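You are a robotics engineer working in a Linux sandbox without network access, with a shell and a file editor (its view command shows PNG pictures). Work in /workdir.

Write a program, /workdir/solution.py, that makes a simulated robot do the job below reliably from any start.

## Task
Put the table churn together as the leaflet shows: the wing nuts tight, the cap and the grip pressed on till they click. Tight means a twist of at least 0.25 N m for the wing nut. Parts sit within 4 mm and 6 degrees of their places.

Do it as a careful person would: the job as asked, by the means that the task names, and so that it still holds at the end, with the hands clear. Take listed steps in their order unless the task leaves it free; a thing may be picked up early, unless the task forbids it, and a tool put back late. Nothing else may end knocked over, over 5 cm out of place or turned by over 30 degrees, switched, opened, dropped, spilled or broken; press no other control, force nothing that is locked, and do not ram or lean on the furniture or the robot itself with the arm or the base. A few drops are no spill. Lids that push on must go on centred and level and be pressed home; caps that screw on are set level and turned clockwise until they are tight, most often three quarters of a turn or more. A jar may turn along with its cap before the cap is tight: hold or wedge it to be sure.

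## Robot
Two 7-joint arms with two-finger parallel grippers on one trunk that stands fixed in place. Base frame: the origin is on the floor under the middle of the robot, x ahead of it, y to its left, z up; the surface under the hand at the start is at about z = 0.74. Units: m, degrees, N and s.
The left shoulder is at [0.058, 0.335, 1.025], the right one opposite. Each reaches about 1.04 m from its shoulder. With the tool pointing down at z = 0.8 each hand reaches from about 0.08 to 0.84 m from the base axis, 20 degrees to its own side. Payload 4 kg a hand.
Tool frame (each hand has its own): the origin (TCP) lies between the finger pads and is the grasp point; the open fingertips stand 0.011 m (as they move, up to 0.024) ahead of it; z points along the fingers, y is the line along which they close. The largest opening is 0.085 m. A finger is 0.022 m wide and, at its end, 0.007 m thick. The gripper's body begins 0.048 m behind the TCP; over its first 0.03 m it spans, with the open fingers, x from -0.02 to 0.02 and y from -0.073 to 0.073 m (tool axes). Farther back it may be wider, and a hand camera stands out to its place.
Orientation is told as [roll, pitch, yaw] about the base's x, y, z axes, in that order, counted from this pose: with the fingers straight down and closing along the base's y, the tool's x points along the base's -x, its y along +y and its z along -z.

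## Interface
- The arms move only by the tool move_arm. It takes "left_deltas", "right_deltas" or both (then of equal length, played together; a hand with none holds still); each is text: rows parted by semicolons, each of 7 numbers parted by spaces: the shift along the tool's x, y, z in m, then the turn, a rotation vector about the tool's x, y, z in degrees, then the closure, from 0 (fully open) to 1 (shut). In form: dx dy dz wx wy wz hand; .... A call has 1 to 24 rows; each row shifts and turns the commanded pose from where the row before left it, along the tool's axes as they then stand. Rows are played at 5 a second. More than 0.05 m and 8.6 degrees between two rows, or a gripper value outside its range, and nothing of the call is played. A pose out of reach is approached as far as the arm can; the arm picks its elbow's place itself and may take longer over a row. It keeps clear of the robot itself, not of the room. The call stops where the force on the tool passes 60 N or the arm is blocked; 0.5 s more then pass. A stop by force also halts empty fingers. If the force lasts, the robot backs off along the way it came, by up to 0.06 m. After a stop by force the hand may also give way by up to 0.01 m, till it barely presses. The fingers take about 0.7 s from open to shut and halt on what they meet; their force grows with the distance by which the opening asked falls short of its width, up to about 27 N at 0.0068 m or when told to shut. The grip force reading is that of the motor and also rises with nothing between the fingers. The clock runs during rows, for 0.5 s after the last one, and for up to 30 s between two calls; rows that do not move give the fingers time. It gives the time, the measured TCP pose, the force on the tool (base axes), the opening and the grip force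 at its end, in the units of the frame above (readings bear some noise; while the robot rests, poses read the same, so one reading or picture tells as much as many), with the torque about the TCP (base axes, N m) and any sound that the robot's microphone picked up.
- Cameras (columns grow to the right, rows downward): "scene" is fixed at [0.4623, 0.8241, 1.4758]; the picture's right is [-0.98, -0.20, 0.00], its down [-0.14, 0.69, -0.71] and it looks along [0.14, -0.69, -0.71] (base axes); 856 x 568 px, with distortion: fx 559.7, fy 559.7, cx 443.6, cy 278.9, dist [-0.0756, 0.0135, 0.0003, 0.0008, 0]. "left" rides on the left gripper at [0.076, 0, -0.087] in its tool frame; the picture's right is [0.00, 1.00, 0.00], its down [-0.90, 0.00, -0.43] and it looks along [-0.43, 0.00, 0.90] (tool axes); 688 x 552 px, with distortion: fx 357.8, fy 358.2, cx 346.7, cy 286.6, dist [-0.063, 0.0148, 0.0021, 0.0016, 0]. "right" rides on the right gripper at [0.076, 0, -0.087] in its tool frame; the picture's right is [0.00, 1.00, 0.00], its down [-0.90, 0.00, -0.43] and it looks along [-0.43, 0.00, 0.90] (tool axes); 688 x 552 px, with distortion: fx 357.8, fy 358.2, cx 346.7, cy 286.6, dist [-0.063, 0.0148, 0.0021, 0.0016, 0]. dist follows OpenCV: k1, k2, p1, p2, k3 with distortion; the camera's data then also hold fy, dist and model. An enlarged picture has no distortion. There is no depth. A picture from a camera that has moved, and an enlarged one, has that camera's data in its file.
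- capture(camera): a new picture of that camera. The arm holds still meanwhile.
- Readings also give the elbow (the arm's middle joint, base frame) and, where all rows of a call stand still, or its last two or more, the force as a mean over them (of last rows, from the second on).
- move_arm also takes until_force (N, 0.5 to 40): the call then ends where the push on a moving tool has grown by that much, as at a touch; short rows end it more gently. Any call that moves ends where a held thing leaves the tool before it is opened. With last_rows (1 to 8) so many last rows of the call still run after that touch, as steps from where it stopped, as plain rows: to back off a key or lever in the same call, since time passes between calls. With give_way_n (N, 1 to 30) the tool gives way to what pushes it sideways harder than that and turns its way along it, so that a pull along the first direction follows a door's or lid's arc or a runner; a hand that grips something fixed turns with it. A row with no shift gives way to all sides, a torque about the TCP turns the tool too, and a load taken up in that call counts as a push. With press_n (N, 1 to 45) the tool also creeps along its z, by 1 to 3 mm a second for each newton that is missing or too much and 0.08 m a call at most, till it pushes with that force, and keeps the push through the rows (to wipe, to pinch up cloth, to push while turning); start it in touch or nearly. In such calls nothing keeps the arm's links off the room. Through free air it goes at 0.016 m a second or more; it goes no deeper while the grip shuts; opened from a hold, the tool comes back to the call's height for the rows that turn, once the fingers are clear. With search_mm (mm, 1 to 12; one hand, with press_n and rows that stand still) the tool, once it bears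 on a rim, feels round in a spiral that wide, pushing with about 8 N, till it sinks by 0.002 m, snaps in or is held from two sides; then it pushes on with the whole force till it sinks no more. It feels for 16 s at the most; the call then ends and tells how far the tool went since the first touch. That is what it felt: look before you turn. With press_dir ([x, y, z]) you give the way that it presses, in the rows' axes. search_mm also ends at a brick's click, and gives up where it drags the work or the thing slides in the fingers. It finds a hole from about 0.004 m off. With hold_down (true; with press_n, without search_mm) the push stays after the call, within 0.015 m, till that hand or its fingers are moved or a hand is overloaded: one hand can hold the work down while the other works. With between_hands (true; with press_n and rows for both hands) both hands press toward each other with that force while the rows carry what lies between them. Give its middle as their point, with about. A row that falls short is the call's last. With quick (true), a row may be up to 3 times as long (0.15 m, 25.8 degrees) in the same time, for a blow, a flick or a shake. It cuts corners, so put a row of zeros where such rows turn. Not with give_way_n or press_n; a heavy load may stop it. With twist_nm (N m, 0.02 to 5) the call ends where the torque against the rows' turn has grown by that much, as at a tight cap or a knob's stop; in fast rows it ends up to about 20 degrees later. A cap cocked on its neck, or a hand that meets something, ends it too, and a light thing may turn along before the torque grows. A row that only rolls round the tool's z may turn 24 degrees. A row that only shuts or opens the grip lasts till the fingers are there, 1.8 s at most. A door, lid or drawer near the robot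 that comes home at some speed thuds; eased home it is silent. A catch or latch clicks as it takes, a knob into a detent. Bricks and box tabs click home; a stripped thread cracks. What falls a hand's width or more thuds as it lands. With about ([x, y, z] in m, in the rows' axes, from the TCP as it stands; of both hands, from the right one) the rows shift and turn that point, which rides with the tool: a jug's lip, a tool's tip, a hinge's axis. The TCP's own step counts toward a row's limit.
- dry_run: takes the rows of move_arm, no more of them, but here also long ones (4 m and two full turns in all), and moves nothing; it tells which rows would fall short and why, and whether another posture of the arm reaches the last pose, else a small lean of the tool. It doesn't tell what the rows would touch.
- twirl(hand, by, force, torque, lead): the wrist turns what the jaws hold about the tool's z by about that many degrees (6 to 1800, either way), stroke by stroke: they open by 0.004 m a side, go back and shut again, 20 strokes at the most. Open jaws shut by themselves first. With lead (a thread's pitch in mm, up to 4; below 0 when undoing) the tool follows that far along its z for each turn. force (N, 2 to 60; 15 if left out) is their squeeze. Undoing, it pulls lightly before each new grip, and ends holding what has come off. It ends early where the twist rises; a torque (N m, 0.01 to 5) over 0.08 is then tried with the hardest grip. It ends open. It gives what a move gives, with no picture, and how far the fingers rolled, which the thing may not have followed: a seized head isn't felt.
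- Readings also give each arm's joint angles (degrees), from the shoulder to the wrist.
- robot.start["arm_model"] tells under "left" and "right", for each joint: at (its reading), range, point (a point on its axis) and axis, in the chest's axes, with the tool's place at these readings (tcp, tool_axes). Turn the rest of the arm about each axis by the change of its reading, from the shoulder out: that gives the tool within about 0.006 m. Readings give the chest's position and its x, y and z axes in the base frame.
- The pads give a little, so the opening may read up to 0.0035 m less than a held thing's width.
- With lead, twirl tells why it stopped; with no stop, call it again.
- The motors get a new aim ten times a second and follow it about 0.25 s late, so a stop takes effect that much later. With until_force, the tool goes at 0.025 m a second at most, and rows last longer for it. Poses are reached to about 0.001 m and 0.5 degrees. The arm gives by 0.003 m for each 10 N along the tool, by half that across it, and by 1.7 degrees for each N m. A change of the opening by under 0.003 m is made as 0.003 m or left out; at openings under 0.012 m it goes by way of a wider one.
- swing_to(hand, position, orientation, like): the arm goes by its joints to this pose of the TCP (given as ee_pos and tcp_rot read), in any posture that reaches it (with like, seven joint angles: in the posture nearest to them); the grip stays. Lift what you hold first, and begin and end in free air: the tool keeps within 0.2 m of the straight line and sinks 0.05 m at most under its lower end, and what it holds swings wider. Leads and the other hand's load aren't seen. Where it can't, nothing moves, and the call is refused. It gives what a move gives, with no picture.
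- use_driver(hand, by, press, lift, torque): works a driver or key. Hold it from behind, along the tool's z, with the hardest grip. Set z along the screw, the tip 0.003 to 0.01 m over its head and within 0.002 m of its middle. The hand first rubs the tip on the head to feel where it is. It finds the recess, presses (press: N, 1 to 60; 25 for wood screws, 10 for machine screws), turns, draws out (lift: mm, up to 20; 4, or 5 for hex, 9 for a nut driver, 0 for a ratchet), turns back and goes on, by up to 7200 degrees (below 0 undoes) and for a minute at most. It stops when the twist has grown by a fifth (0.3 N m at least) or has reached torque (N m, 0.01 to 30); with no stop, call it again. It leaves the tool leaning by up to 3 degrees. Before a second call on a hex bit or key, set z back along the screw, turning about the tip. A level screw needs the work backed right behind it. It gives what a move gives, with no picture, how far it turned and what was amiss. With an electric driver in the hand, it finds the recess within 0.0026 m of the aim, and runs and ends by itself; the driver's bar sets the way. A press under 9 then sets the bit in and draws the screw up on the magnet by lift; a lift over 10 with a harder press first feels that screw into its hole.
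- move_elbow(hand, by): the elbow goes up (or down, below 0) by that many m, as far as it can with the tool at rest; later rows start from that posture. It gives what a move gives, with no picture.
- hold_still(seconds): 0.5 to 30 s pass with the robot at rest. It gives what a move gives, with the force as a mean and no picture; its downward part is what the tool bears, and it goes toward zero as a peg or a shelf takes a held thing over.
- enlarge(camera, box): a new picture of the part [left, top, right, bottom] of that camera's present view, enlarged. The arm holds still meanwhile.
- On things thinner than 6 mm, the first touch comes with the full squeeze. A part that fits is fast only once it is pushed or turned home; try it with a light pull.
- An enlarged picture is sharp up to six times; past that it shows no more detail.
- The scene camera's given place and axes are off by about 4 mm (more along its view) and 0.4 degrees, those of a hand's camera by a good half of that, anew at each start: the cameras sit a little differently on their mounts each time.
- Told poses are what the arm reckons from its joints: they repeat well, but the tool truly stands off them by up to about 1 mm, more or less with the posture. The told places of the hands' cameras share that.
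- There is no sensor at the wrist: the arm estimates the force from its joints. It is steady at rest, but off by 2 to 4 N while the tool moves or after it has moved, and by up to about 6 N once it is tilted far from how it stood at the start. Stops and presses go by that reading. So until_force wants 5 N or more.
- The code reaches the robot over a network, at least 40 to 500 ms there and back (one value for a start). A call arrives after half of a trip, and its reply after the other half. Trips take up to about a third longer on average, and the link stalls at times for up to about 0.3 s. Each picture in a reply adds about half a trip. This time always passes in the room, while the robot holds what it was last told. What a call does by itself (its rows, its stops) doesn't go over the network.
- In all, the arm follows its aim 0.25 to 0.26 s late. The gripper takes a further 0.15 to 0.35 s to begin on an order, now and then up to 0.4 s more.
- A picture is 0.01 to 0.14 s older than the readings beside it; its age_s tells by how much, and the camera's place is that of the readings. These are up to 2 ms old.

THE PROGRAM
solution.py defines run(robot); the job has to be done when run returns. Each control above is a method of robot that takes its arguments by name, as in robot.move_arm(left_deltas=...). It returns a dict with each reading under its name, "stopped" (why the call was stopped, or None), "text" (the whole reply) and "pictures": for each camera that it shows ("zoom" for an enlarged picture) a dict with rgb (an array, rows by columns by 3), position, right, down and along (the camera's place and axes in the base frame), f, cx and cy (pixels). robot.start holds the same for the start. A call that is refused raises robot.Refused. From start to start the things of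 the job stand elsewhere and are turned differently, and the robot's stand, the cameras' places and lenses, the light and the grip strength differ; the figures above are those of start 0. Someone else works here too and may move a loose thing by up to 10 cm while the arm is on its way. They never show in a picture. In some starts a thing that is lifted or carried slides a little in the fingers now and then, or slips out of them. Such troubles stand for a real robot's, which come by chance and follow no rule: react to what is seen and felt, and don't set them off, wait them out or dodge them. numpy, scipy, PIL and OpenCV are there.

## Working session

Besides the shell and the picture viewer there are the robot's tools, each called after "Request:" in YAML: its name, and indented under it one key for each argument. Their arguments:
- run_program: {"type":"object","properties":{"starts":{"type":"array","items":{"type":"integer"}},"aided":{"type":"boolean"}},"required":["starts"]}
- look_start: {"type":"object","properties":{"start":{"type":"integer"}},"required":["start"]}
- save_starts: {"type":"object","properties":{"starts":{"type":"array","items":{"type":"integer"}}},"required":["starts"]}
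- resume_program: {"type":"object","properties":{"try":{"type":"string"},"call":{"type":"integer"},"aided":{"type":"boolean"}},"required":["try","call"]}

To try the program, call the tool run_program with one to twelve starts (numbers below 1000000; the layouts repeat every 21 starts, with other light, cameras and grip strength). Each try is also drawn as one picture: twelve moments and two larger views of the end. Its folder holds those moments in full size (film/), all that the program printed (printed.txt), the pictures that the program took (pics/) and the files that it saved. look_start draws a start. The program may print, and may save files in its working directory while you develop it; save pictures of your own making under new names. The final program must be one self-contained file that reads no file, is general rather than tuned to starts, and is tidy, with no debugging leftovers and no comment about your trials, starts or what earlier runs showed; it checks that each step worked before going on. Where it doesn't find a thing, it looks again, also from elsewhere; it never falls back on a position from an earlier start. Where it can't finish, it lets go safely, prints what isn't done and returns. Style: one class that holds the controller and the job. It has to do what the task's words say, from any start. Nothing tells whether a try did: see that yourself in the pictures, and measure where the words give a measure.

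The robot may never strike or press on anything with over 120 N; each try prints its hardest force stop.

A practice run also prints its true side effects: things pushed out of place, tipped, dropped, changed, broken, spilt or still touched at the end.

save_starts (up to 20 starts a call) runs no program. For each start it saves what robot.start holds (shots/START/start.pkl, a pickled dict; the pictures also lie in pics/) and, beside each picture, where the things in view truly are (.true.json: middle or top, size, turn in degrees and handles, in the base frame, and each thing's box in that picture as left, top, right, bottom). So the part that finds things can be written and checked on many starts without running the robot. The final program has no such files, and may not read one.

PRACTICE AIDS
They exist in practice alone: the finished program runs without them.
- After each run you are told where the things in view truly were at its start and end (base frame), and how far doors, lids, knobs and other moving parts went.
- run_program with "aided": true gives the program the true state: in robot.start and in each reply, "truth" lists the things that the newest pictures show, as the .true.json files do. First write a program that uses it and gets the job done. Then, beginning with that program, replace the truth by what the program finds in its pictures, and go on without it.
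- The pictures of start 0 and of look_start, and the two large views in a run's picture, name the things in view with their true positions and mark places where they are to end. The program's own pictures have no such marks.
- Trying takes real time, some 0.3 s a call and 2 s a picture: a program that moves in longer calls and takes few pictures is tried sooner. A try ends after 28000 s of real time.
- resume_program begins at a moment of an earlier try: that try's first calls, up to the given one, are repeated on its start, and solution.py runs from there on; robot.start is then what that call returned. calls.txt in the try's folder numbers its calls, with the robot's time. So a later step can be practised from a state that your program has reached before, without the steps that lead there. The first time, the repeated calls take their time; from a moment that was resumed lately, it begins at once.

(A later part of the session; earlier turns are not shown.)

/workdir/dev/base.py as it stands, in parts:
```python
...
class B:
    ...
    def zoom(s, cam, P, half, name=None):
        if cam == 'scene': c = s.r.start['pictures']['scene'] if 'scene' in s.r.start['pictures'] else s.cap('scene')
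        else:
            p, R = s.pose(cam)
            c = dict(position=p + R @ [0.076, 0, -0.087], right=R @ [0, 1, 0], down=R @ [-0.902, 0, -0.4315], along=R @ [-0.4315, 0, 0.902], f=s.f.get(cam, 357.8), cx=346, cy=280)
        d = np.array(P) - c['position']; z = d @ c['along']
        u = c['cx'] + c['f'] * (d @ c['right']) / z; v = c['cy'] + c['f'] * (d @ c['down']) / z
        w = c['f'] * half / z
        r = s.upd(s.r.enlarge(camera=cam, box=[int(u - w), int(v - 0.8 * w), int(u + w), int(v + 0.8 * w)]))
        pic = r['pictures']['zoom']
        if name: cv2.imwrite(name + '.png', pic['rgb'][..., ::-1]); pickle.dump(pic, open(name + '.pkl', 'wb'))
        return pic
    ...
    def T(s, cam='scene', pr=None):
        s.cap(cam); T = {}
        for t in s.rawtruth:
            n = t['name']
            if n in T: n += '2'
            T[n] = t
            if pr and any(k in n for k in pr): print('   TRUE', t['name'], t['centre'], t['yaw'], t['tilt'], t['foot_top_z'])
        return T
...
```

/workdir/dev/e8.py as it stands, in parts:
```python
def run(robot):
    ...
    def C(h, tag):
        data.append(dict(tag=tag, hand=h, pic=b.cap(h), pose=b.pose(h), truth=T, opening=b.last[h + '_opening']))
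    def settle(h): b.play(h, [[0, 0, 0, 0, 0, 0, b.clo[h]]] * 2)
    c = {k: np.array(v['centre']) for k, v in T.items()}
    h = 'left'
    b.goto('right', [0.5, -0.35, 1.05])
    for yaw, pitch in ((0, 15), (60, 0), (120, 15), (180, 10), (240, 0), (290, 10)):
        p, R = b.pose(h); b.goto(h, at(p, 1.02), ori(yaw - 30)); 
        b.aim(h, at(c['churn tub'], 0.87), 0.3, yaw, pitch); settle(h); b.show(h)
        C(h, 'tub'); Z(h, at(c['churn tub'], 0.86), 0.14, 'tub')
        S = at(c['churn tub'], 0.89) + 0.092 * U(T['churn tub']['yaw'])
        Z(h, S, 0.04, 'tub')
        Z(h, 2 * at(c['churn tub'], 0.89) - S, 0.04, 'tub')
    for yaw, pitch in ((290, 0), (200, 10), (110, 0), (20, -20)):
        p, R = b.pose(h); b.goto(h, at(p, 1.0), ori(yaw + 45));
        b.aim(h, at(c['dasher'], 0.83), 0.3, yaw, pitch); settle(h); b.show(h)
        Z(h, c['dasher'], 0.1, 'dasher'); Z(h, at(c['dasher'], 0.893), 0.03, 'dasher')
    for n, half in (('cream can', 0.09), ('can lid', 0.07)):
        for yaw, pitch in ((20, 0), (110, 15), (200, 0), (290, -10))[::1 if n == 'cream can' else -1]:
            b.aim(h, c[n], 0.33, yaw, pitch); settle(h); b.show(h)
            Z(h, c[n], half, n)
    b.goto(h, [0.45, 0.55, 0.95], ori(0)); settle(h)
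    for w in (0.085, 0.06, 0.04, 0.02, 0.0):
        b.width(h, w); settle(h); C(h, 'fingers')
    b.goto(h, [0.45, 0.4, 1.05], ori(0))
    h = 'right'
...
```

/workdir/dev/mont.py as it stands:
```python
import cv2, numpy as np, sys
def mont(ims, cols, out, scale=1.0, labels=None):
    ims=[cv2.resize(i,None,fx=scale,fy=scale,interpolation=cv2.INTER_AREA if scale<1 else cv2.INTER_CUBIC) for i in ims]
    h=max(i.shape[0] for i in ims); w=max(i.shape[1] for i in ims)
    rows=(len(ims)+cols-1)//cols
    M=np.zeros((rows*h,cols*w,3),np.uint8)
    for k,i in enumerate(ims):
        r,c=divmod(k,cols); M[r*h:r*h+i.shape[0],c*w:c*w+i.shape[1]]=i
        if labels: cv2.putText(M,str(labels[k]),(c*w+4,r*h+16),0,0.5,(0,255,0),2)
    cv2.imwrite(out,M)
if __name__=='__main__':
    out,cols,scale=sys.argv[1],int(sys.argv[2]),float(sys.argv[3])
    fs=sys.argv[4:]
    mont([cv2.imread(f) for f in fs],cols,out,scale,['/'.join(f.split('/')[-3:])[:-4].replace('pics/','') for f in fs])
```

View /workdir/view/a.png

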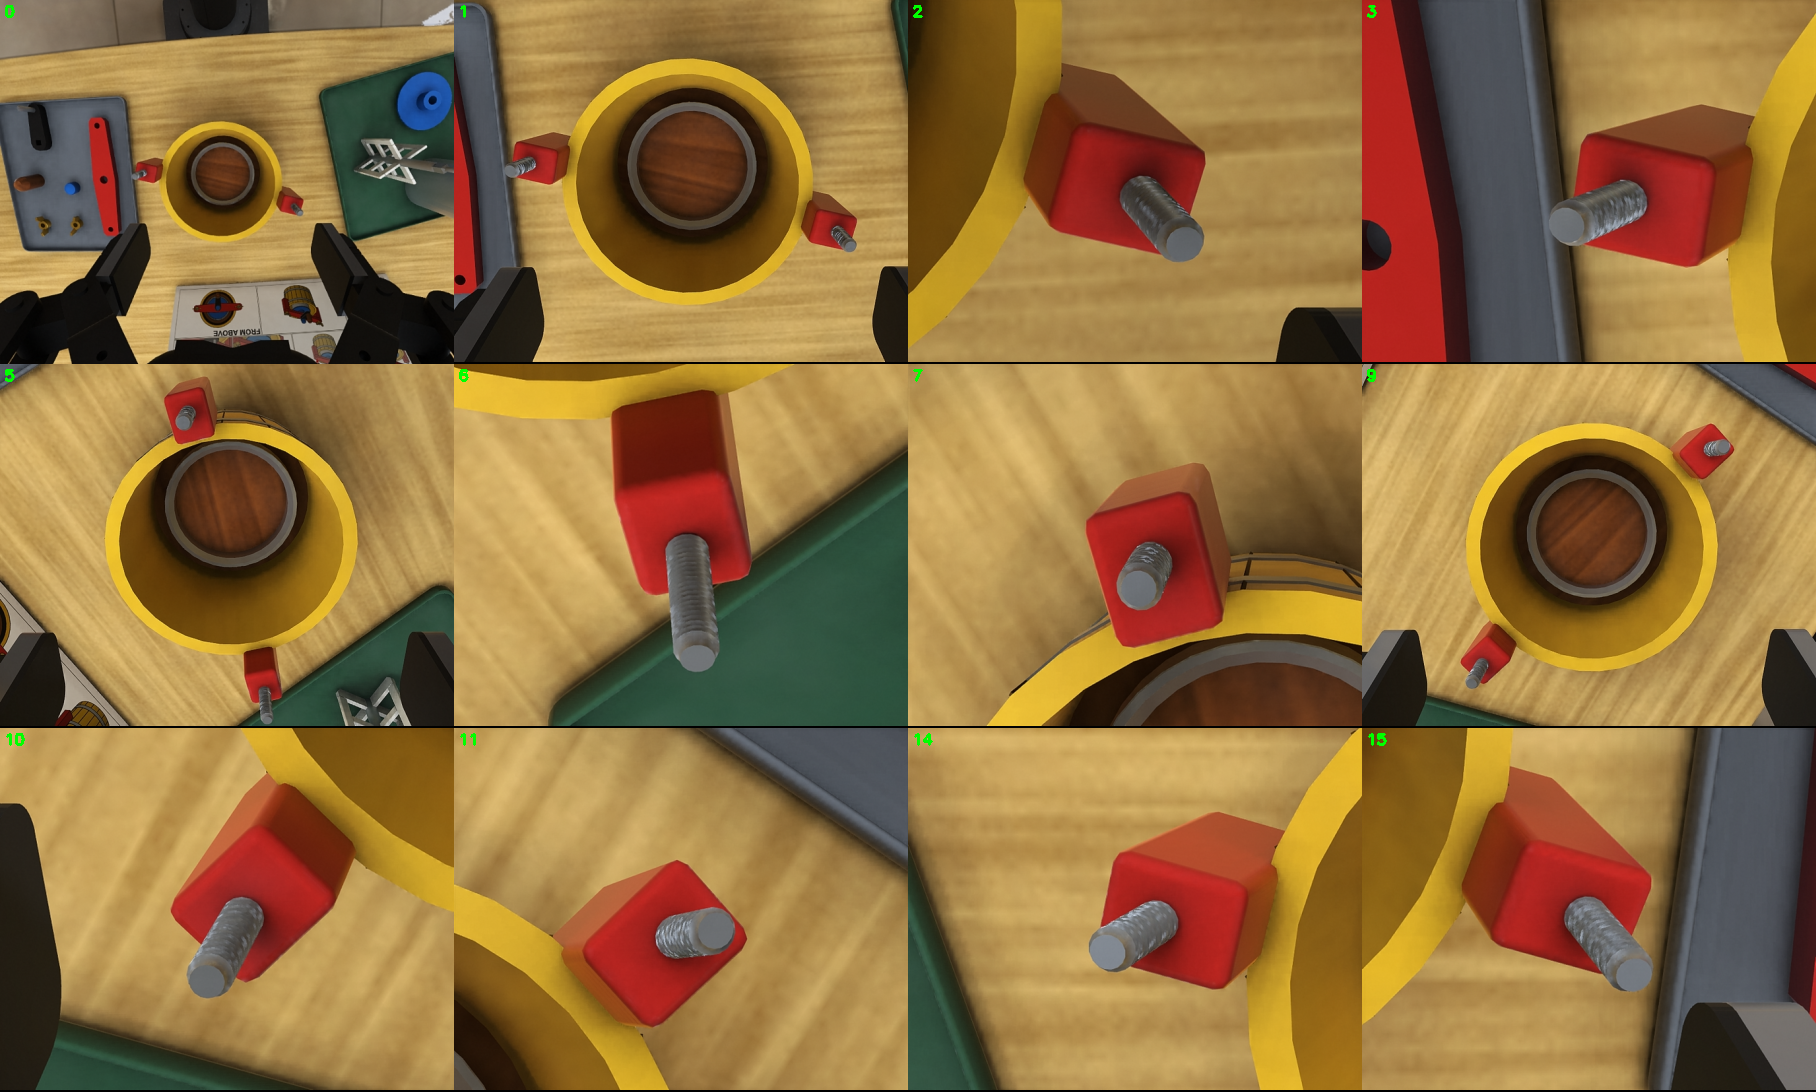

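```bash
cd /workdir; cat > dev/vis.py <<'E'
from types import SimpleNamespace as Record

import cv2
import numpy as np
from scipy.spatial import ConvexHull
from scipy.spatial.transform import Rotation


# ---------------------------------------------------------------- poses

def frame(place=(0, 0, 0), yaw=0.0, pitch=0.0, roll=0.0):
    """A 4 x 4 pose from a place and angles in degrees."""
    pose = np.eye(4)
    pose[:3, :3] = Rotation.from_euler("xyz", [roll, pitch, yaw], degrees=True).as_matrix()
    pose[:3, 3] = place
    return pose


def nudge(step):
    """The pose that shifts by step[:3] (m) and turns by the rotation vector step[3:] (rad)."""
    pose = np.eye(4)
    pose[:3, :3] = Rotation.from_rotvec(step[3:]).as_matrix()
    pose[:3, 3] = step[:3]
    return pose


def carry(pose, points):
    return np.asarray(points) @ pose[:3, :3].T + pose[:3, 3]


inv = np.linalg.inv


# ---------------------------------------------------------------- shapes

def circle(radius, z, x=0.0, sides=32, start=0.0):
    angles = np.radians(start) + np.arange(sides) * 2 * np.pi / sides
    return np.c_[x + radius * np.cos(angles), radius * np.sin(angles), np.full(sides, z)]


def edge_rows(a, b, face1, face2):
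    """Points along an edge, each with its stretch of the edge and the normals of both faces."""
    count = int(np.ceil(np.linalg.norm(b - a) / 0.003))
    return [np.r_[a + (b - a) * (k + 0.5) / count, (b - a) / count, face1, face2] for k in range(count)]


def solid(colour, corners, bore=0.0):
    """A convex piece (corners in mm). One can look into it within bore mm of its axis."""
    corners = np.asarray(corners, float) / 1000
    hull = ConvexHull(corners)
    normals, rows = hull.equations[:, :3], []
    for face, (ends, neighbours) in enumerate(zip(hull.simplices, hull.neighbors)):
        for k, other in enumerate(neighbours):
            if other > face and normals[face] @ normals[other] < 0.99999:
                rows += edge_rows(*corners[np.delete(ends, k)], normals[face], normals[other])
    planes = np.unique(hull.equations.round(7), axis=0)
    return Record(colour=colour, rows=np.array(rows), planes=planes, bore=bore / 1000)


def lathe(colour, *profile, x=0.0, bore=0.0):
    """A turned piece from (radius, height) pairs in mm."""
    return solid(colour, np.vstack([circle(radius, z, x) for radius, z in profile]), bore)


def block(colour, xs, ys, zs):
    return solid(colour, [(x, y, z) for x in xs for y in ys for z in zs])


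def hole(colour, outline, up=1):
    """The rim of a hole (outline in mm) in a face that looks up or, with up = -1, down."""
    outline, rows = outline / 1000, []
    for a, b in zip(outline, np.roll(outline, -1, axis=0)):
        inward = outline.mean(axis=0) - (a + b) / 2
        rows += edge_rows(a, b, [0, 0, up], inward / np.linalg.norm(inward))
    return Record(colour=colour, rows=np.array(rows), planes=None, bore=0.0)


def shape(*pieces):
    return Record(rows=np.vstack([piece.rows for piece in pieces]),
                  colours=np.concatenate([[piece.colour] * len(piece.rows) for piece in pieces]),
                  solids=[piece for piece in pieces if piece.planes is not None])


def hidden(points, eye, bodies):
    """Which points the (shape, pose) bodies hide from the eye."""
    covered = np.zeros(len(points), bool)
    for model, pose in bodies:
        back = inv(pose)
        start = carry(back, eye)
        rays = carry(back, points) - start
        for piece in model.solids:
            gap = piece.planes[:, :3] @ start + piece.planes[:, 3] + 0.00015
            rate = rays @ piece.planes[:, :3].T
            reach = -gap / np.where(np.abs(rate) < 1e-12, 1e-12, rate)
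            enter = np.where(rate < 0, reach, 0).max(axis=1)
            leave = np.where(rate >= 0, reach, 1).min(axis=1)
            entry = start + rays * enter[:, None]
            covered |= (enter < np.minimum(leave, 1)) & (np.hypot(*entry[:, :2].T) >= piece.bore)
    return covered


def gripper(opening):
    """The fingers and the palm in the tool frame, a little oversize."""
    tip, half = 24 - 13 * ((opening - 0.01) / 0.075) ** 2, opening * 500
    pieces = [block("black", (-32, 32), (-45, 45), (-120, -52))]
    for side in (1, -1):
        pieces.append(block("black", (-11.5, 11.5), (side * (half - 0.5), side * (half + 9)), (tip - 42, tip + 0.5)))
        pieces.append(solid("black", [(x, side * y, z) for x in (-20, 20) for y, z in
                                      ((half + 3, tip - 36), (half + 32, tip - 40), (6, -62), (65, -62))]))
    return shape(*pieces)


# ---------------------------------------------------------------- pictures

def edge_field(image):
    """Per pixel the squared colour gradient as a complex number (twice its angle), and its energy."""
    soft = cv2.GaussianBlur(image, (0, 0), 0.9)
    slope = (cv2.Sobel(soft, cv2.CV_32F, 1, 0) + 1j * cv2.Sobel(soft, cv2.CV_32F, 0, 1)) / 8
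    return (slope ** 2).sum(axis=2), (np.abs(slope) ** 2).sum(axis=2)


def make_view(picture, tool, opening):
    rgb = np.ascontiguousarray(picture["rgb"])
    lens = np.array([[picture["f"], 0, picture["cx"]], [0, picture.get("fy", picture["f"]), picture["cy"]], [0, 0, 1]])
    if np.any(picture.get("dist", 0)):
        rgb = cv2.undistort(rgb, lens, np.array(picture["dist"], float))
    camera = np.eye(4)
    camera[:3] = np.c_[picture["right"], picture["down"], picture["along"], picture["position"]]
    image = rgb.astype(np.float32)
    return Record(image=image, lens=lens, tool=tool, mount=inv(tool) @ camera, camera=camera,
                  edges=edge_field(image)[0], bodies=[(gripper(opening), tool)])


def project(view, points):
    """Pixels as complex numbers, column + i row."""
    local = (points - view.camera[:3, 3]) @ view.camera[:3, :3] @ view.lens.T
    return (local[..., 0] + 1j * local[..., 1]) / np.maximum(local[..., 2], 1e-3)


def inside(view, pixels, margin=2):
    height, width = view.image.shape[:2]
    return ((pixels.real > margin) & (pixels.real < width - 1 - margin)
            & (pixels.imag > margin) & (pixels.imag < height - 1 - margin))


def outline(view, model, pose, others=()):
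    """The model's edges as they would show: points, pixels, outward normals, weights and colours."""
    points = carry(pose, model.rows[:, :3])
    along, face1, face2 = (model.rows[:, k:k + 3] @ pose[:3, :3].T for k in (3, 6, 9))
    sight = view.camera[:3, 3] - points
    front1, front2 = (face1 * sight).sum(axis=1) > 0, (face2 * sight).sum(axis=1) > 0
    sharp = (face1 * face2).sum(axis=1) < 0.9
    keep = np.flatnonzero((front1 != front2) | (sharp & front1))
    keep = keep[~hidden(points[keep], view.camera[:3, 3], [(model, pose), *others])]
    points, pixels = points[keep], project(view, points[keep])
    stretch = project(view, points + along[keep]) - pixels
    normals = 1j * stretch / (np.abs(stretch) + 1e-9)
    outward = project(view, points + 1e-4 * (face1 + face2)[keep]) - pixels
    normals *= np.where((outward * normals.conj()).real < 0, -1, 1)
    return Record(points=points, pixels=pixels, normals=normals, colours=model.colours[keep],
                  weights=np.minimum(np.abs(stretch), 8) * np.where((front1 != front2)[keep], 1, 0.5))


def pick(record, keep):
    return Record(**{name: values[keep] for name, values in vars(record).items()})


def edge_offsets(view, seen, reach):
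    """How far along each normal the picture's edge lies (pixels), and how clear it is (0 to 1)."""
    steps = np.arange(-reach - 0.5, reach + 0.75, 0.5)
    spots = seen.pixels[:, None] + seen.normals[:, None] * steps
    columns, rows = spots.real.astype(np.float32), spots.imag.astype(np.float32)
    field = (cv2.remap(view.edges.real.copy(), columns, rows, cv2.INTER_LINEAR)
             + 1j * cv2.remap(view.edges.imag.copy(), columns, rows, cv2.INTER_LINEAR))
    strength = np.sqrt(np.maximum((field * seen.normals[:, None].conj() ** 2).real, 0))
    middle = strength[:, 1:-1]
    peaks = (middle >= strength[:, :-2]) & (middle >= strength[:, 2:])
    merit = peaks * np.log1p(middle / 2) * np.exp(-(steps[1:-1] / reach) ** 2)
    best, index = merit.argmax(axis=1) + 1, np.arange(len(merit))
    before, top, after = (strength[index, np.clip(best + k, 0, len(steps) - 1)] for k in (-2, 0, 2))
    fraction = np.clip((before - after) / np.minimum(2 * (before + after - 2 * top), -1e-6), -0.5, 0.5)
    return steps[best] + fraction, peaks.any(axis=1) * top ** 2 / (top ** 2 + 2.5 ** 2)


def slopes(view, seen, pivot):
    """Pixels that each edge point moves along its normal per unit shift and turn of the pivot frame."""
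    axes, arms = pivot[:3, :3], seen.points - pivot[:3, 3]
    per_shift = np.stack([((project(view, seen.points + 1e-5 * axis) - seen.pixels) * seen.normals.conj()).real / 1e-5
                          for axis in np.eye(3)], axis=1)
    return np.c_[per_shift @ axes, np.cross(arms, per_shift) @ axes]
E
cat > dev/geom.py <<'E'
# measures part shapes from multi-view pictures (development only)
import sys,pickle; sys.path.insert(0,'dev')
from vis import *
from mont import mont
from scipy.spatial import cKDTree
np.set_printoptions(precision=3,suppress=True,linewidth=170)
def load(f='runs/017_start3/data.pkl'):
    D=pickle.load(open(f,'rb'))
    for d in D:
        t=np.eye(4); t[:3,3],t[:3,:3]=d['pose']; d['view']=make_view(d['pic'],t,d.get('opening',0.085))
    return D
def draw(view,seen,col=(0,255,0)):
    im=np.clip(255*(view.image[...,::-1]/255)**0.8,0,255).astype(np.uint8).copy()
    for s in (seen if isinstance(seen,list) else [seen]):
      for p,n in zip(s.pixels,s.normals):
        a,b=p+1j*n*1.5,p-1j*n*1.5
        if abs(p)<3000: cv2.line(im,(int(a.real*16),int(a.imag*16)),(int(b.real*16),int(b.imag*16)),col,1,cv2.LINE_AA,4)
    return im
def setcam(v,cal): 
    E=frame(v.mount[:3,3]); v.camera=v.tool@E@nudge(cal)@inv(E)@v.mount
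def joint(groups,cal,reaches,calsig=(3e-3,)*3+(5e-3,)*3,wob=0.0003):
    """groups: dicts with build(params)->shape, params dict, free names, pose, views"""
    for reach in reaches:
        cols=6; 
        for g in groups: g['o']=cols; cols+=4+len(g['free'])+3*len(g['views'])
        H=np.zeros((cols,cols)); b=np.zeros(cols)
        H[:6,:6]=np.diag(1/np.array(calsig)**2); b[:6]=-cal/np.array(calsig)**2
        for g in groups:
            m=g['build'](**g['params']); o=g['o']; nf=len(g['free'])
            ms=[g['build'](**{**g['params'],k:g['params'][k]+0.1}) for k in g['free']]
            g.setdefault('wob',np.zeros((len(g['views']),3))); g['sup']=[]
            for k,s in enumerate((1,1,g.get('zs',1e-4),g.get('ys',1))): H[o+k,o+k]+=1/s**2
            for k in range(nf): H[o+4+k,o+4+k]+=1/0.5**2
            for i,v in enumerate(g['views']):
                setcam(v,cal); pose=frame(g['wob'][i])@g['pose']
                s=outline(v,m,pose,v.bodies); s=pick(s,inside(v,s.pixels,4))
                px=v.lens[0,0]/np.linalg.norm(v.camera[:3,3]-pose[:3,3])/1000
                r=max(2,reach*px)
                off,cl=edge_offsets(v,s,round(r))
                w=s.weights/8*cl/(1+(off/(0.35*r))**2)**2/1.0
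                g['sup'].append(round(float((s.weights*cl*(abs(off)<1.2)).sum()/s.weights.sum()),2))
                J=np.zeros((len(off),cols))
                J[:,:6]=-slopes(v,s,v.tool@frame(v.mount[:3,3]))
                S=slopes(v,s,frame(pose[:3,3])); J[:,o:o+4]=S[:,[0,1,2,5]]
                q=o+4+nf+3*i; J[:,q:q+3]=S[:,:3]
                H[q:q+3,q:q+3]+=np.eye(3)/wob**2; b[q:q+3]-=g['wob'][i]/wob**2
                for k,mk in enumerate(ms):
                    P=carry(pose,mk.rows[:,:3]); d,ix=cKDTree(P).query(s.points)
                    dp=((project(v,P[ix])-s.pixels)*s.normals.conj()).real/0.1
                    J[:,o+4+k]=np.where(abs(dp)<3*px,dp,0)
                H+=J.T@(J*w[:,None]); b+=J.T@(w*off)
        x=np.linalg.solve(H,b); cal=cal+x[:6]
        for g in groups:
            o=g['o']; nf=len(g['free'])
            g['pose']=frame(g['pose'][:3,3]+x[o:o+3],np.degrees(x[o+3]))@frame(-g['pose'][:3,3])@g['pose']
            for k,n in enumerate(g['free']): g['params'][n]+=x[o+4+k]
            g['wob']=g['wob']+x[o+4+nf:o+4+nf+3*len(g['views'])].reshape(-1,3)
    return cal
def report(groups,cal):
    print('cal mm',cal[:3]*1000,'deg',np.degrees(cal[3:]))
    for g in groups:
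        print(g['name'],g['pose'][:3,3]*1000,'yaw %.1f'%np.degrees(np.arctan2(g['pose'][1,0],g['pose'][0,0])),{k:round(float(v),2) for k,v in g['params'].items()},'sup',g['sup'],'wob',abs(g['wob']).max(0)*1000)
def overlay(g,cal,idx):
    out=[]
    for i in idx:
        v=g['views'][i]; setcam(v,cal); out.append(draw(v,outline(v,g['build'](**g['params']),frame(g['wob'][i])@g['pose'],v.bodies)))
    return out
E
cat > dev/g1.py <<'E'
from geom import *
D=load(); T=D[0]['truth']
def V(tag): return [d['view'] for d in D if d['tag']==tag]
def G(name,build,params,z,fixed=(),**k):
    t=T[name]; return dict(name=name,build=build,params=params,free=[p for p in params if p not in fixed],pose=frame([*t['centre'][:2],z],t['yaw']),views=V(k.pop('tag',name)),**k)
def tub(ro,ri,zr,rb,so,si,sz,li,lo,lw,lz,lb,sx,sr,st,sc,top):
    P=[lathe('yellow',(rb,0),(ro,zr),bore=ri),hole('yellow',circle(ri,zr)),lathe('steel',(so,14),(so,sz),bore=si),hole('steel',circle(si,sz))]
    for s in (1,-1):
        P+=[block('red',(s*li,s*lo),(-lw,lw),(lb,lz)),lathe('steel',(sr,lz),(sr,sc),(st,top),x=s*sx)]
    return shape(*P)
def can(r,ri,h): return shape(lathe('steel',(r,0),(r,h),bore=ri),hole('steel',circle(ri,h)))
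def lid(r,z0,z1,k,h,b): return shape(lathe('blue',(r,z0),(r,z1)),lathe('blue',(k,z1),(k,h)),hole('blue',circle(b,h)))
gs=[G('churn tub',tub,dict(ro=79,ri=71,zr=120,rb=76,so=54,si=48,sz=24,li=80,lo=104,lw=10,lz=142,lb=80,sx=92,sr=4,st=2.8,sc=168,top=170),0.74,tag='tub'),
    G('cream can',can,dict(r=45,ri=42.5,h=105),0.744,ys=1e-3),
    G('can lid',lid,dict(r=47,z0=8,z1=12,k=15,h=27,b=7),0.744,ys=1e-3)]
fr=[g['free'] for g in gs]
for g in gs: g['free']=[]
cal=joint(gs,np.zeros(6),[5,4,3,3,2]); report(gs,cal)
for g,f in zip(gs,fr): g['free']=f
cal=joint(gs,cal,[3,2,2,1.5,1,1,.7,.5,.5]); report(gs,cal)
mont(overlay(gs[0],cal,[0,5,6,7])+overlay(gs[1],cal,[0])+overlay(gs[2],cal,[0]),3,'view/a.png',0.9)
pickle.dump(cal,open('dev/calL.pkl','wb'))
E
time python3 dev/g1.py
```

```text
cal mm [-2.161 -1.742 -2.483] deg [ 0.162  0.275 -0.761]
churn tub [565.45   15.717 741.921] yaw 74.7 {'ro': 79.0, 'ri': 71.0, 'zr': 120.0, 'rb': 76.0, 'so': 54.0, 'si': 48.0, 'sz': 24.0, 'li': 80.0, 'lo': 104.0, 'lw': 10.0, 'lz': 142.0, 'lb': 80.0, 'sx': 92.0, 'sr': 4.0, 'st': 2.8, 'sc': 168.0, 'top': 170.0} sup [0.63, 0.47, 0.16, 0.23, 0.46, 0.32, 0.2, 0.1, 0.61, 0.4, 0.29, 0.15, 0.5, 0.36, 0.17, 0.17, 0.43, 0.23, 0.13, 0.21, 0.55, 0.32, 0.13, 0.3] wob [1.36  0.976 1.583]
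cream can [605.531 389.982 744.259] yaw -76.9 {'r': 45.0, 'ri': 42.5, 'h': 105.0} sup [0.68, 0.5, 0.64, 0.53] wob [0.344 0.817 0.234]
can lid [463.647 359.998 742.224] yaw -77.0 {'r': 47.0, 'z0': 8.0, 'z1': 12.0, 'k': 15.0, 'h': 27.0, 'b': 7.0} sup [0.33, 0.58, 0.9, 0.47] wob [0.57  0.903 0.666]
cal mm [ 0.993 -1.305 -5.824] deg [-0.043 -0.003 -0.066]
churn tub [565.594  15.565 741.888] yaw 73.9 {'ro': 81.56, 'ri': 72.43, 'zr': 115.27, 'rb': 75.23, 'so': 54.09, 'si': 47.38, 'sz': 24.76, 'li': 80.59, 'lo': 104.21, 'lw': 10.59, 'lz': 141.59, 'lb': 78.61, 'sx': 94.3, 'sr': 4.06, 'st': 3.04, 'sc': 167.06, 'top': 169.51} sup [0.93, 0.7, 0.63, 0.59, 0.73, 0.49, 0.5, 0.27, 0.91, 0.77, 0.71, 0.54, 0.85, 0.61, 0.51, 0.63, 0.72, 0.49, 0.25, 0.48, 0.89, 0.61, 0.33, 0.68] wob [1.44  0.431 0.36 ]
cream can [605.52  389.928 744.579] yaw -76.9 {'r': 45.82, 'ri': 42.68, 'h': 104.19} sup [0.91, 0.99, 0.95, 0.88] wob [0.247 0.661 0.184]
can lid [463.536 360.309 742.554] yaw -77.0 {'r': 47.74, 'z0': 11.92, 'z1': 12.1, 'k': 15.18, 'h': 28.36, 'b': 7.03} sup [0.89, 0.93, 0.97, 0.88] wob [0.16  0.332 0.206]
real	0m19.717s
user	0m27.249s
sys	0m0.861s
```

View /workdir/view/a.png

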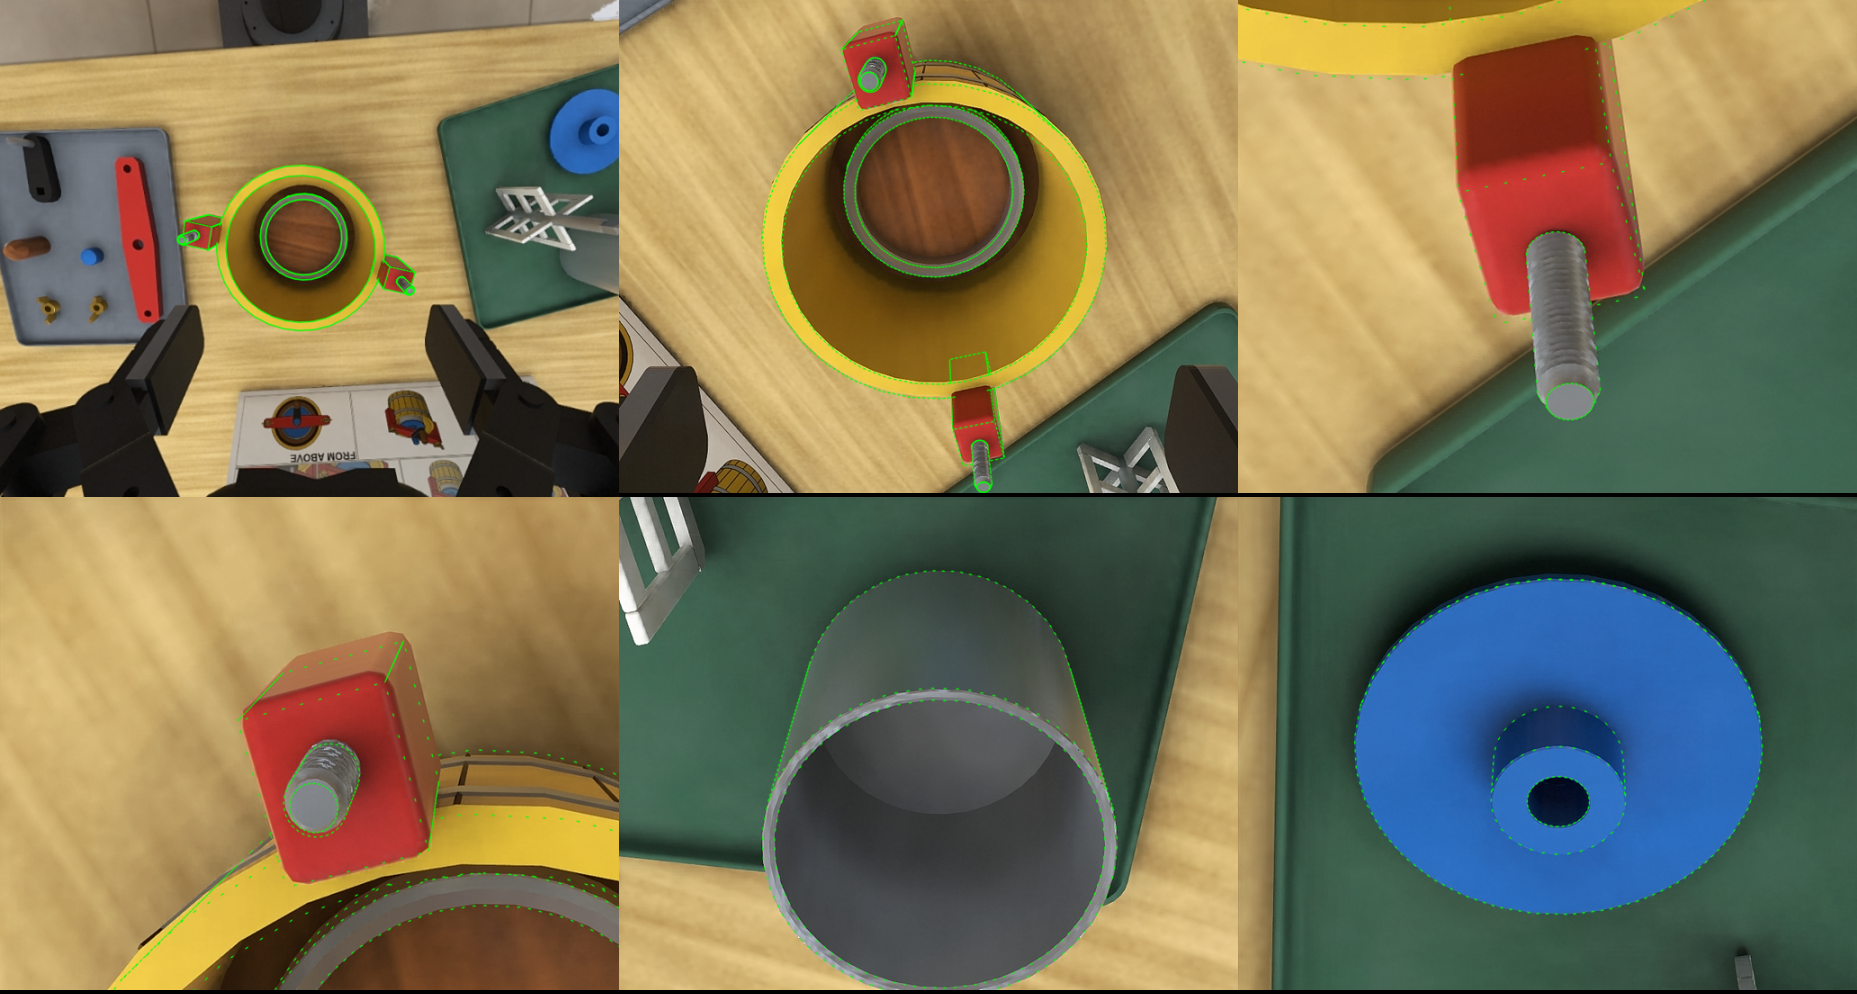

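```bash
cd /workdir; python3 - <<'E'
import re
s=open('dev/vis.py').read()
s=s.replace("""            covered |= (enter < np.minimum(leave, 1)) & (np.hypot(*entry[:, :2].T) >= piece.bore)""","""            looks_in = (np.hypot(*entry[:, :2].T) < piece.bore) & (leave >= 1)
            covered |= (enter < np.minimum(leave, 1)) & ~looks_in""")
open('dev/vis.py','w').write(s)
s=open('dev/geom.py').read()
s=s.replace("g.get('zs',1e-4)","g.get('zs',1e-7)")
open('dev/geom.py','w').write(s)
E
cat > dev/g1.py <<'E'
from geom import *
D=load(); T=D[0]['truth']
def V(tag): return [d['view'] for d in D if d['tag']==tag]
def G(name,build,params,z,fixed=(),**k):
    t=T[name]; return dict(name=name,build=build,params=params,free=[p for p in params if p not in fixed],pose=frame([*t['centre'][:2],z],t['yaw']),views=V(k.pop('tag',name)),**k)
def tub(ro,ri,zr,rb,so,si,sz,li,lo,lw,lz,lb,sx,sr,st,sc,top,fr,fz):
    P=[lathe('yellow',(rb,0),(ro,zr),bore=ri),hole('yellow',circle(ri,zr)),lathe('steel',(so,sz-.3),(so,sz),bore=si),hole('steel',circle(si,sz)),hole('yellow',circle(fr,fz))]
    for s in (1,-1):
        P+=[block('red',(s*li,s*lo),(-lw,lw),(lb,lz)),lathe('steel',(sr,lz),(sr,sc),(st,top),x=s*sx)]
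    return shape(*P)
def can(r,ri,h): return shape(lathe('steel',(r,0),(r,h),bore=ri),hole('steel',circle(ri,h)))
def lid(r,z0,z1,k,h,b): return shape(lathe('blue',(r,z0),(r,z1)),lathe('blue',(k,z1),(k,h)),hole('blue',circle(b,h)))
gs=[G('churn tub',tub,dict(ro=80.5,ri=71.5,zr=112,rb=73,so=53.5,si=47,sz=22,li=80,lo=104,lw=10.5,lz=142,lb=80,sx=92,sr=4,st=2.8,sc=168,top=170,fr=65,fz=10),0.74,('sx','top'),tag='tub'),
    G('cream can',can,dict(r=45,ri=42,h=105),0.744,('h',),ys=1e-3),
    G('can lid',lid,dict(r=47,z0=8,z1=11,k=15,h=27,b=7),0.744,('h',),ys=1e-3)]
fr=[g['free'] for g in gs]
for g in gs: g['free']=[]
cal=joint(gs[1:],np.zeros(6),[5,4,3,3,2,1,1]); report(gs[1:],cal)
for g,f in zip(gs,fr): g['free']=f
cal=joint(gs,cal,[3,3,3,2,2,1.5,1,1,.7,.5,.5,.5]); report(gs,cal)
mont(overlay(gs[0],cal,[1,5,6,7,10])+overlay(gs[2],cal,[0]),3,'view/a.png',0.9)
pickle.dump(cal,open('dev/calL.pkl','wb'))
E
time python3 dev/g1.py
```

```text
cal mm [-1.577 -0.781 -2.206] deg [-0.024  0.139  0.195]
cream can [605.503 389.961 744.   ] yaw -77.0 {'r': 45.0, 'ri': 42.0, 'h': 105.0} sup [0.89, 0.97, 0.9, 0.71] wob [0.147 0.369 0.305]
can lid [463.559 360.243 744.   ] yaw -77.0 {'r': 47.0, 'z0': 8.0, 'z1': 11.0, 'k': 15.0, 'h': 27.0, 'b': 7.0} sup [0.77, 0.8, 0.95, 0.75] wob [0.138 0.168 0.437]
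cal mm [-2.221 -1.224  1.371] deg [-0.026 -0.053 -0.045]
churn tub [565.679  15.626 740.   ] yaw 73.8 {'ro': 80.23, 'ri': 71.27, 'zr': 115.46, 'rb': 71.21, 'so': 52.52, 'si': 45.99, 'sz': 30.42, 'li': 78.57, 'lo': 101.5, 'lw': 10.32, 'lz': 142.8, 'lb': 74.48, 'sx': 92.0, 'sr': 3.96, 'st': 2.96, 'sc': 167.61, 'top': 170.0, 'fr': 63.68, 'fz': 14.59} sup [0.92, 0.88, 0.78, 0.8, 0.85, 0.86, 0.69, 0.68, 0.94, 0.88, 0.81, 0.74, 0.93, 0.88, 0.73, 0.82, 0.86, 0.85, 0.66, 0.64, 0.92, 0.88, 0.68, 0.82] wob [0.393 0.375 0.225]
cream can [605.484 390.031 744.   ] yaw -76.8 {'r': 44.54, 'ri': 41.56, 'h': 105.0} sup [0.78, 0.98, 0.8, 0.7] wob [0.277 0.556 0.184]
can lid [463.513 360.341 744.   ] yaw -77.0 {'r': 46.56, 'z0': 10.97, 'z1': 11.11, 'k': 14.8, 'h': 27.0, 'b': 6.86} sup [0.88, 0.93, 0.96, 0.89] wob [0.029 0.171 0.169]
real	0m23.364s
user	0m32.082s
sys	0m0.735s
```

View /workdir/view/a.png

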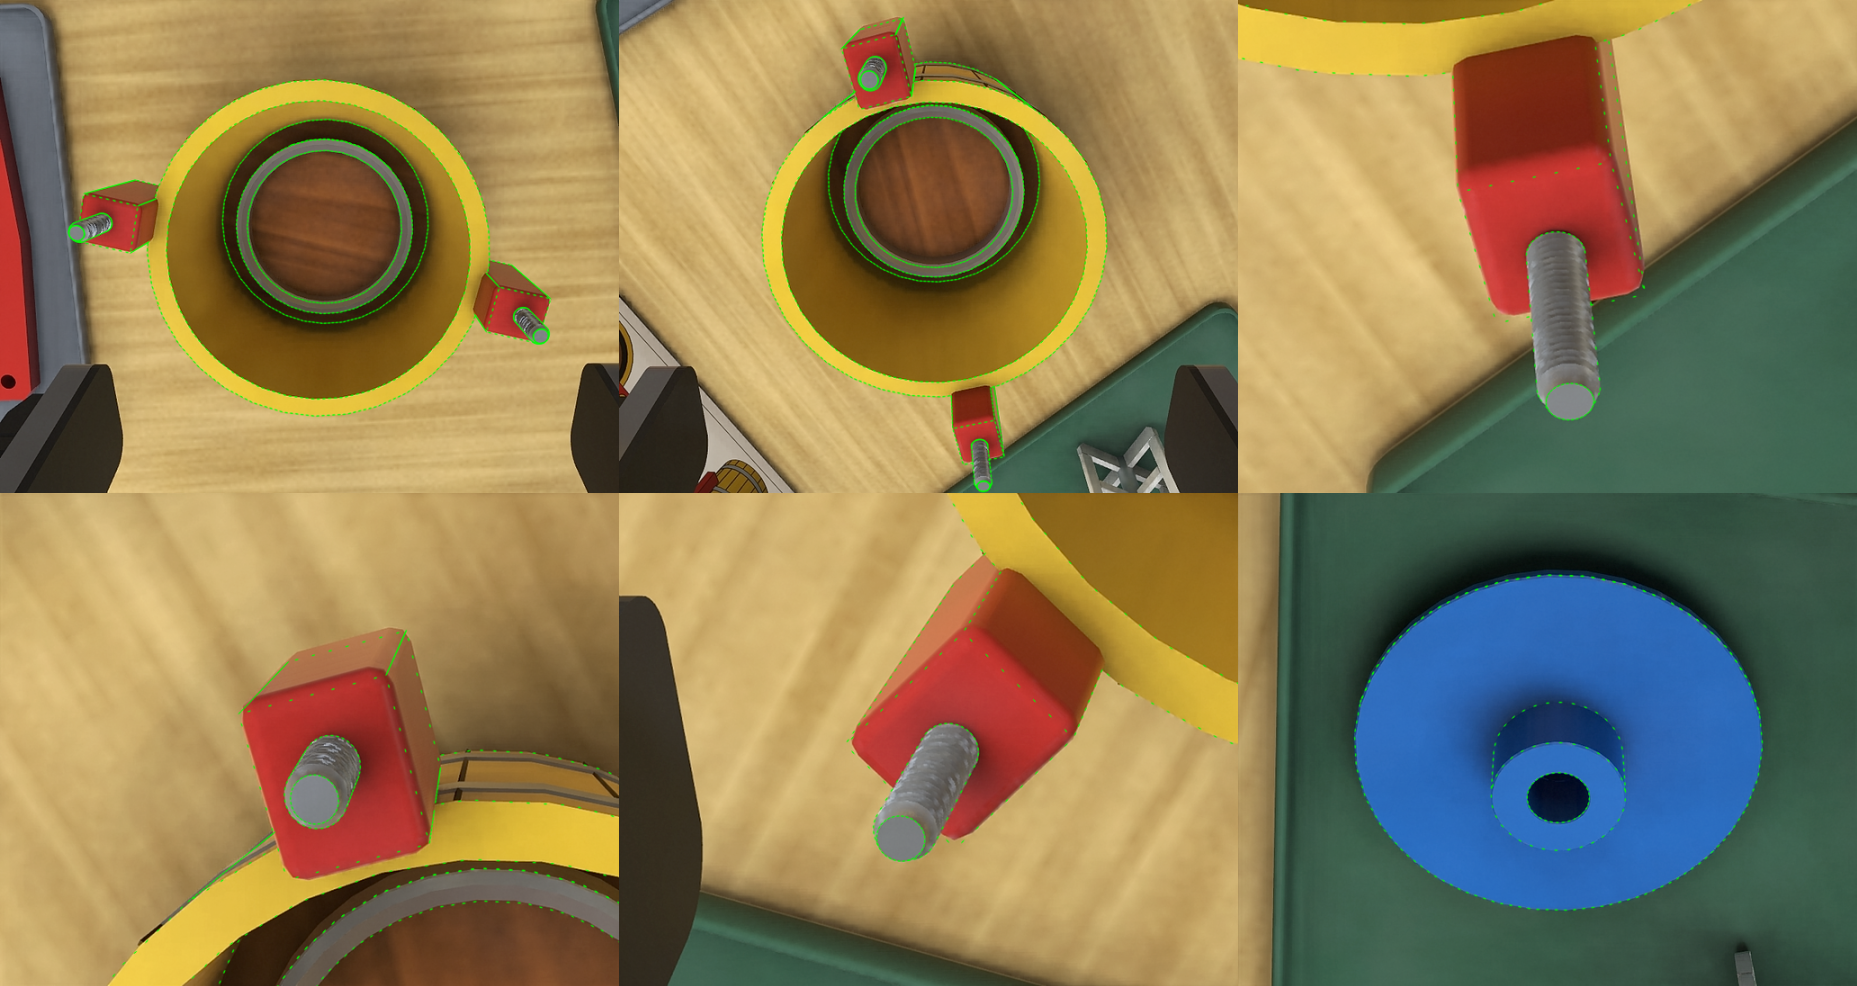

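```bash
cd /workdir; python3 - <<'E'
import pickle,sys
sys.path.insert(0,'dev')
from mont import mont
D=pickle.load(open('runs/017_start3/data.pkl','rb'))
idx=[24,30,31,40,45,50,51,56,47,48,49,59]
mont([D[i]['pic']['rgb'][...,::-1] for i in idx],4,'view/a.png',0.7,idx)
E
```

```text
(no output)
```

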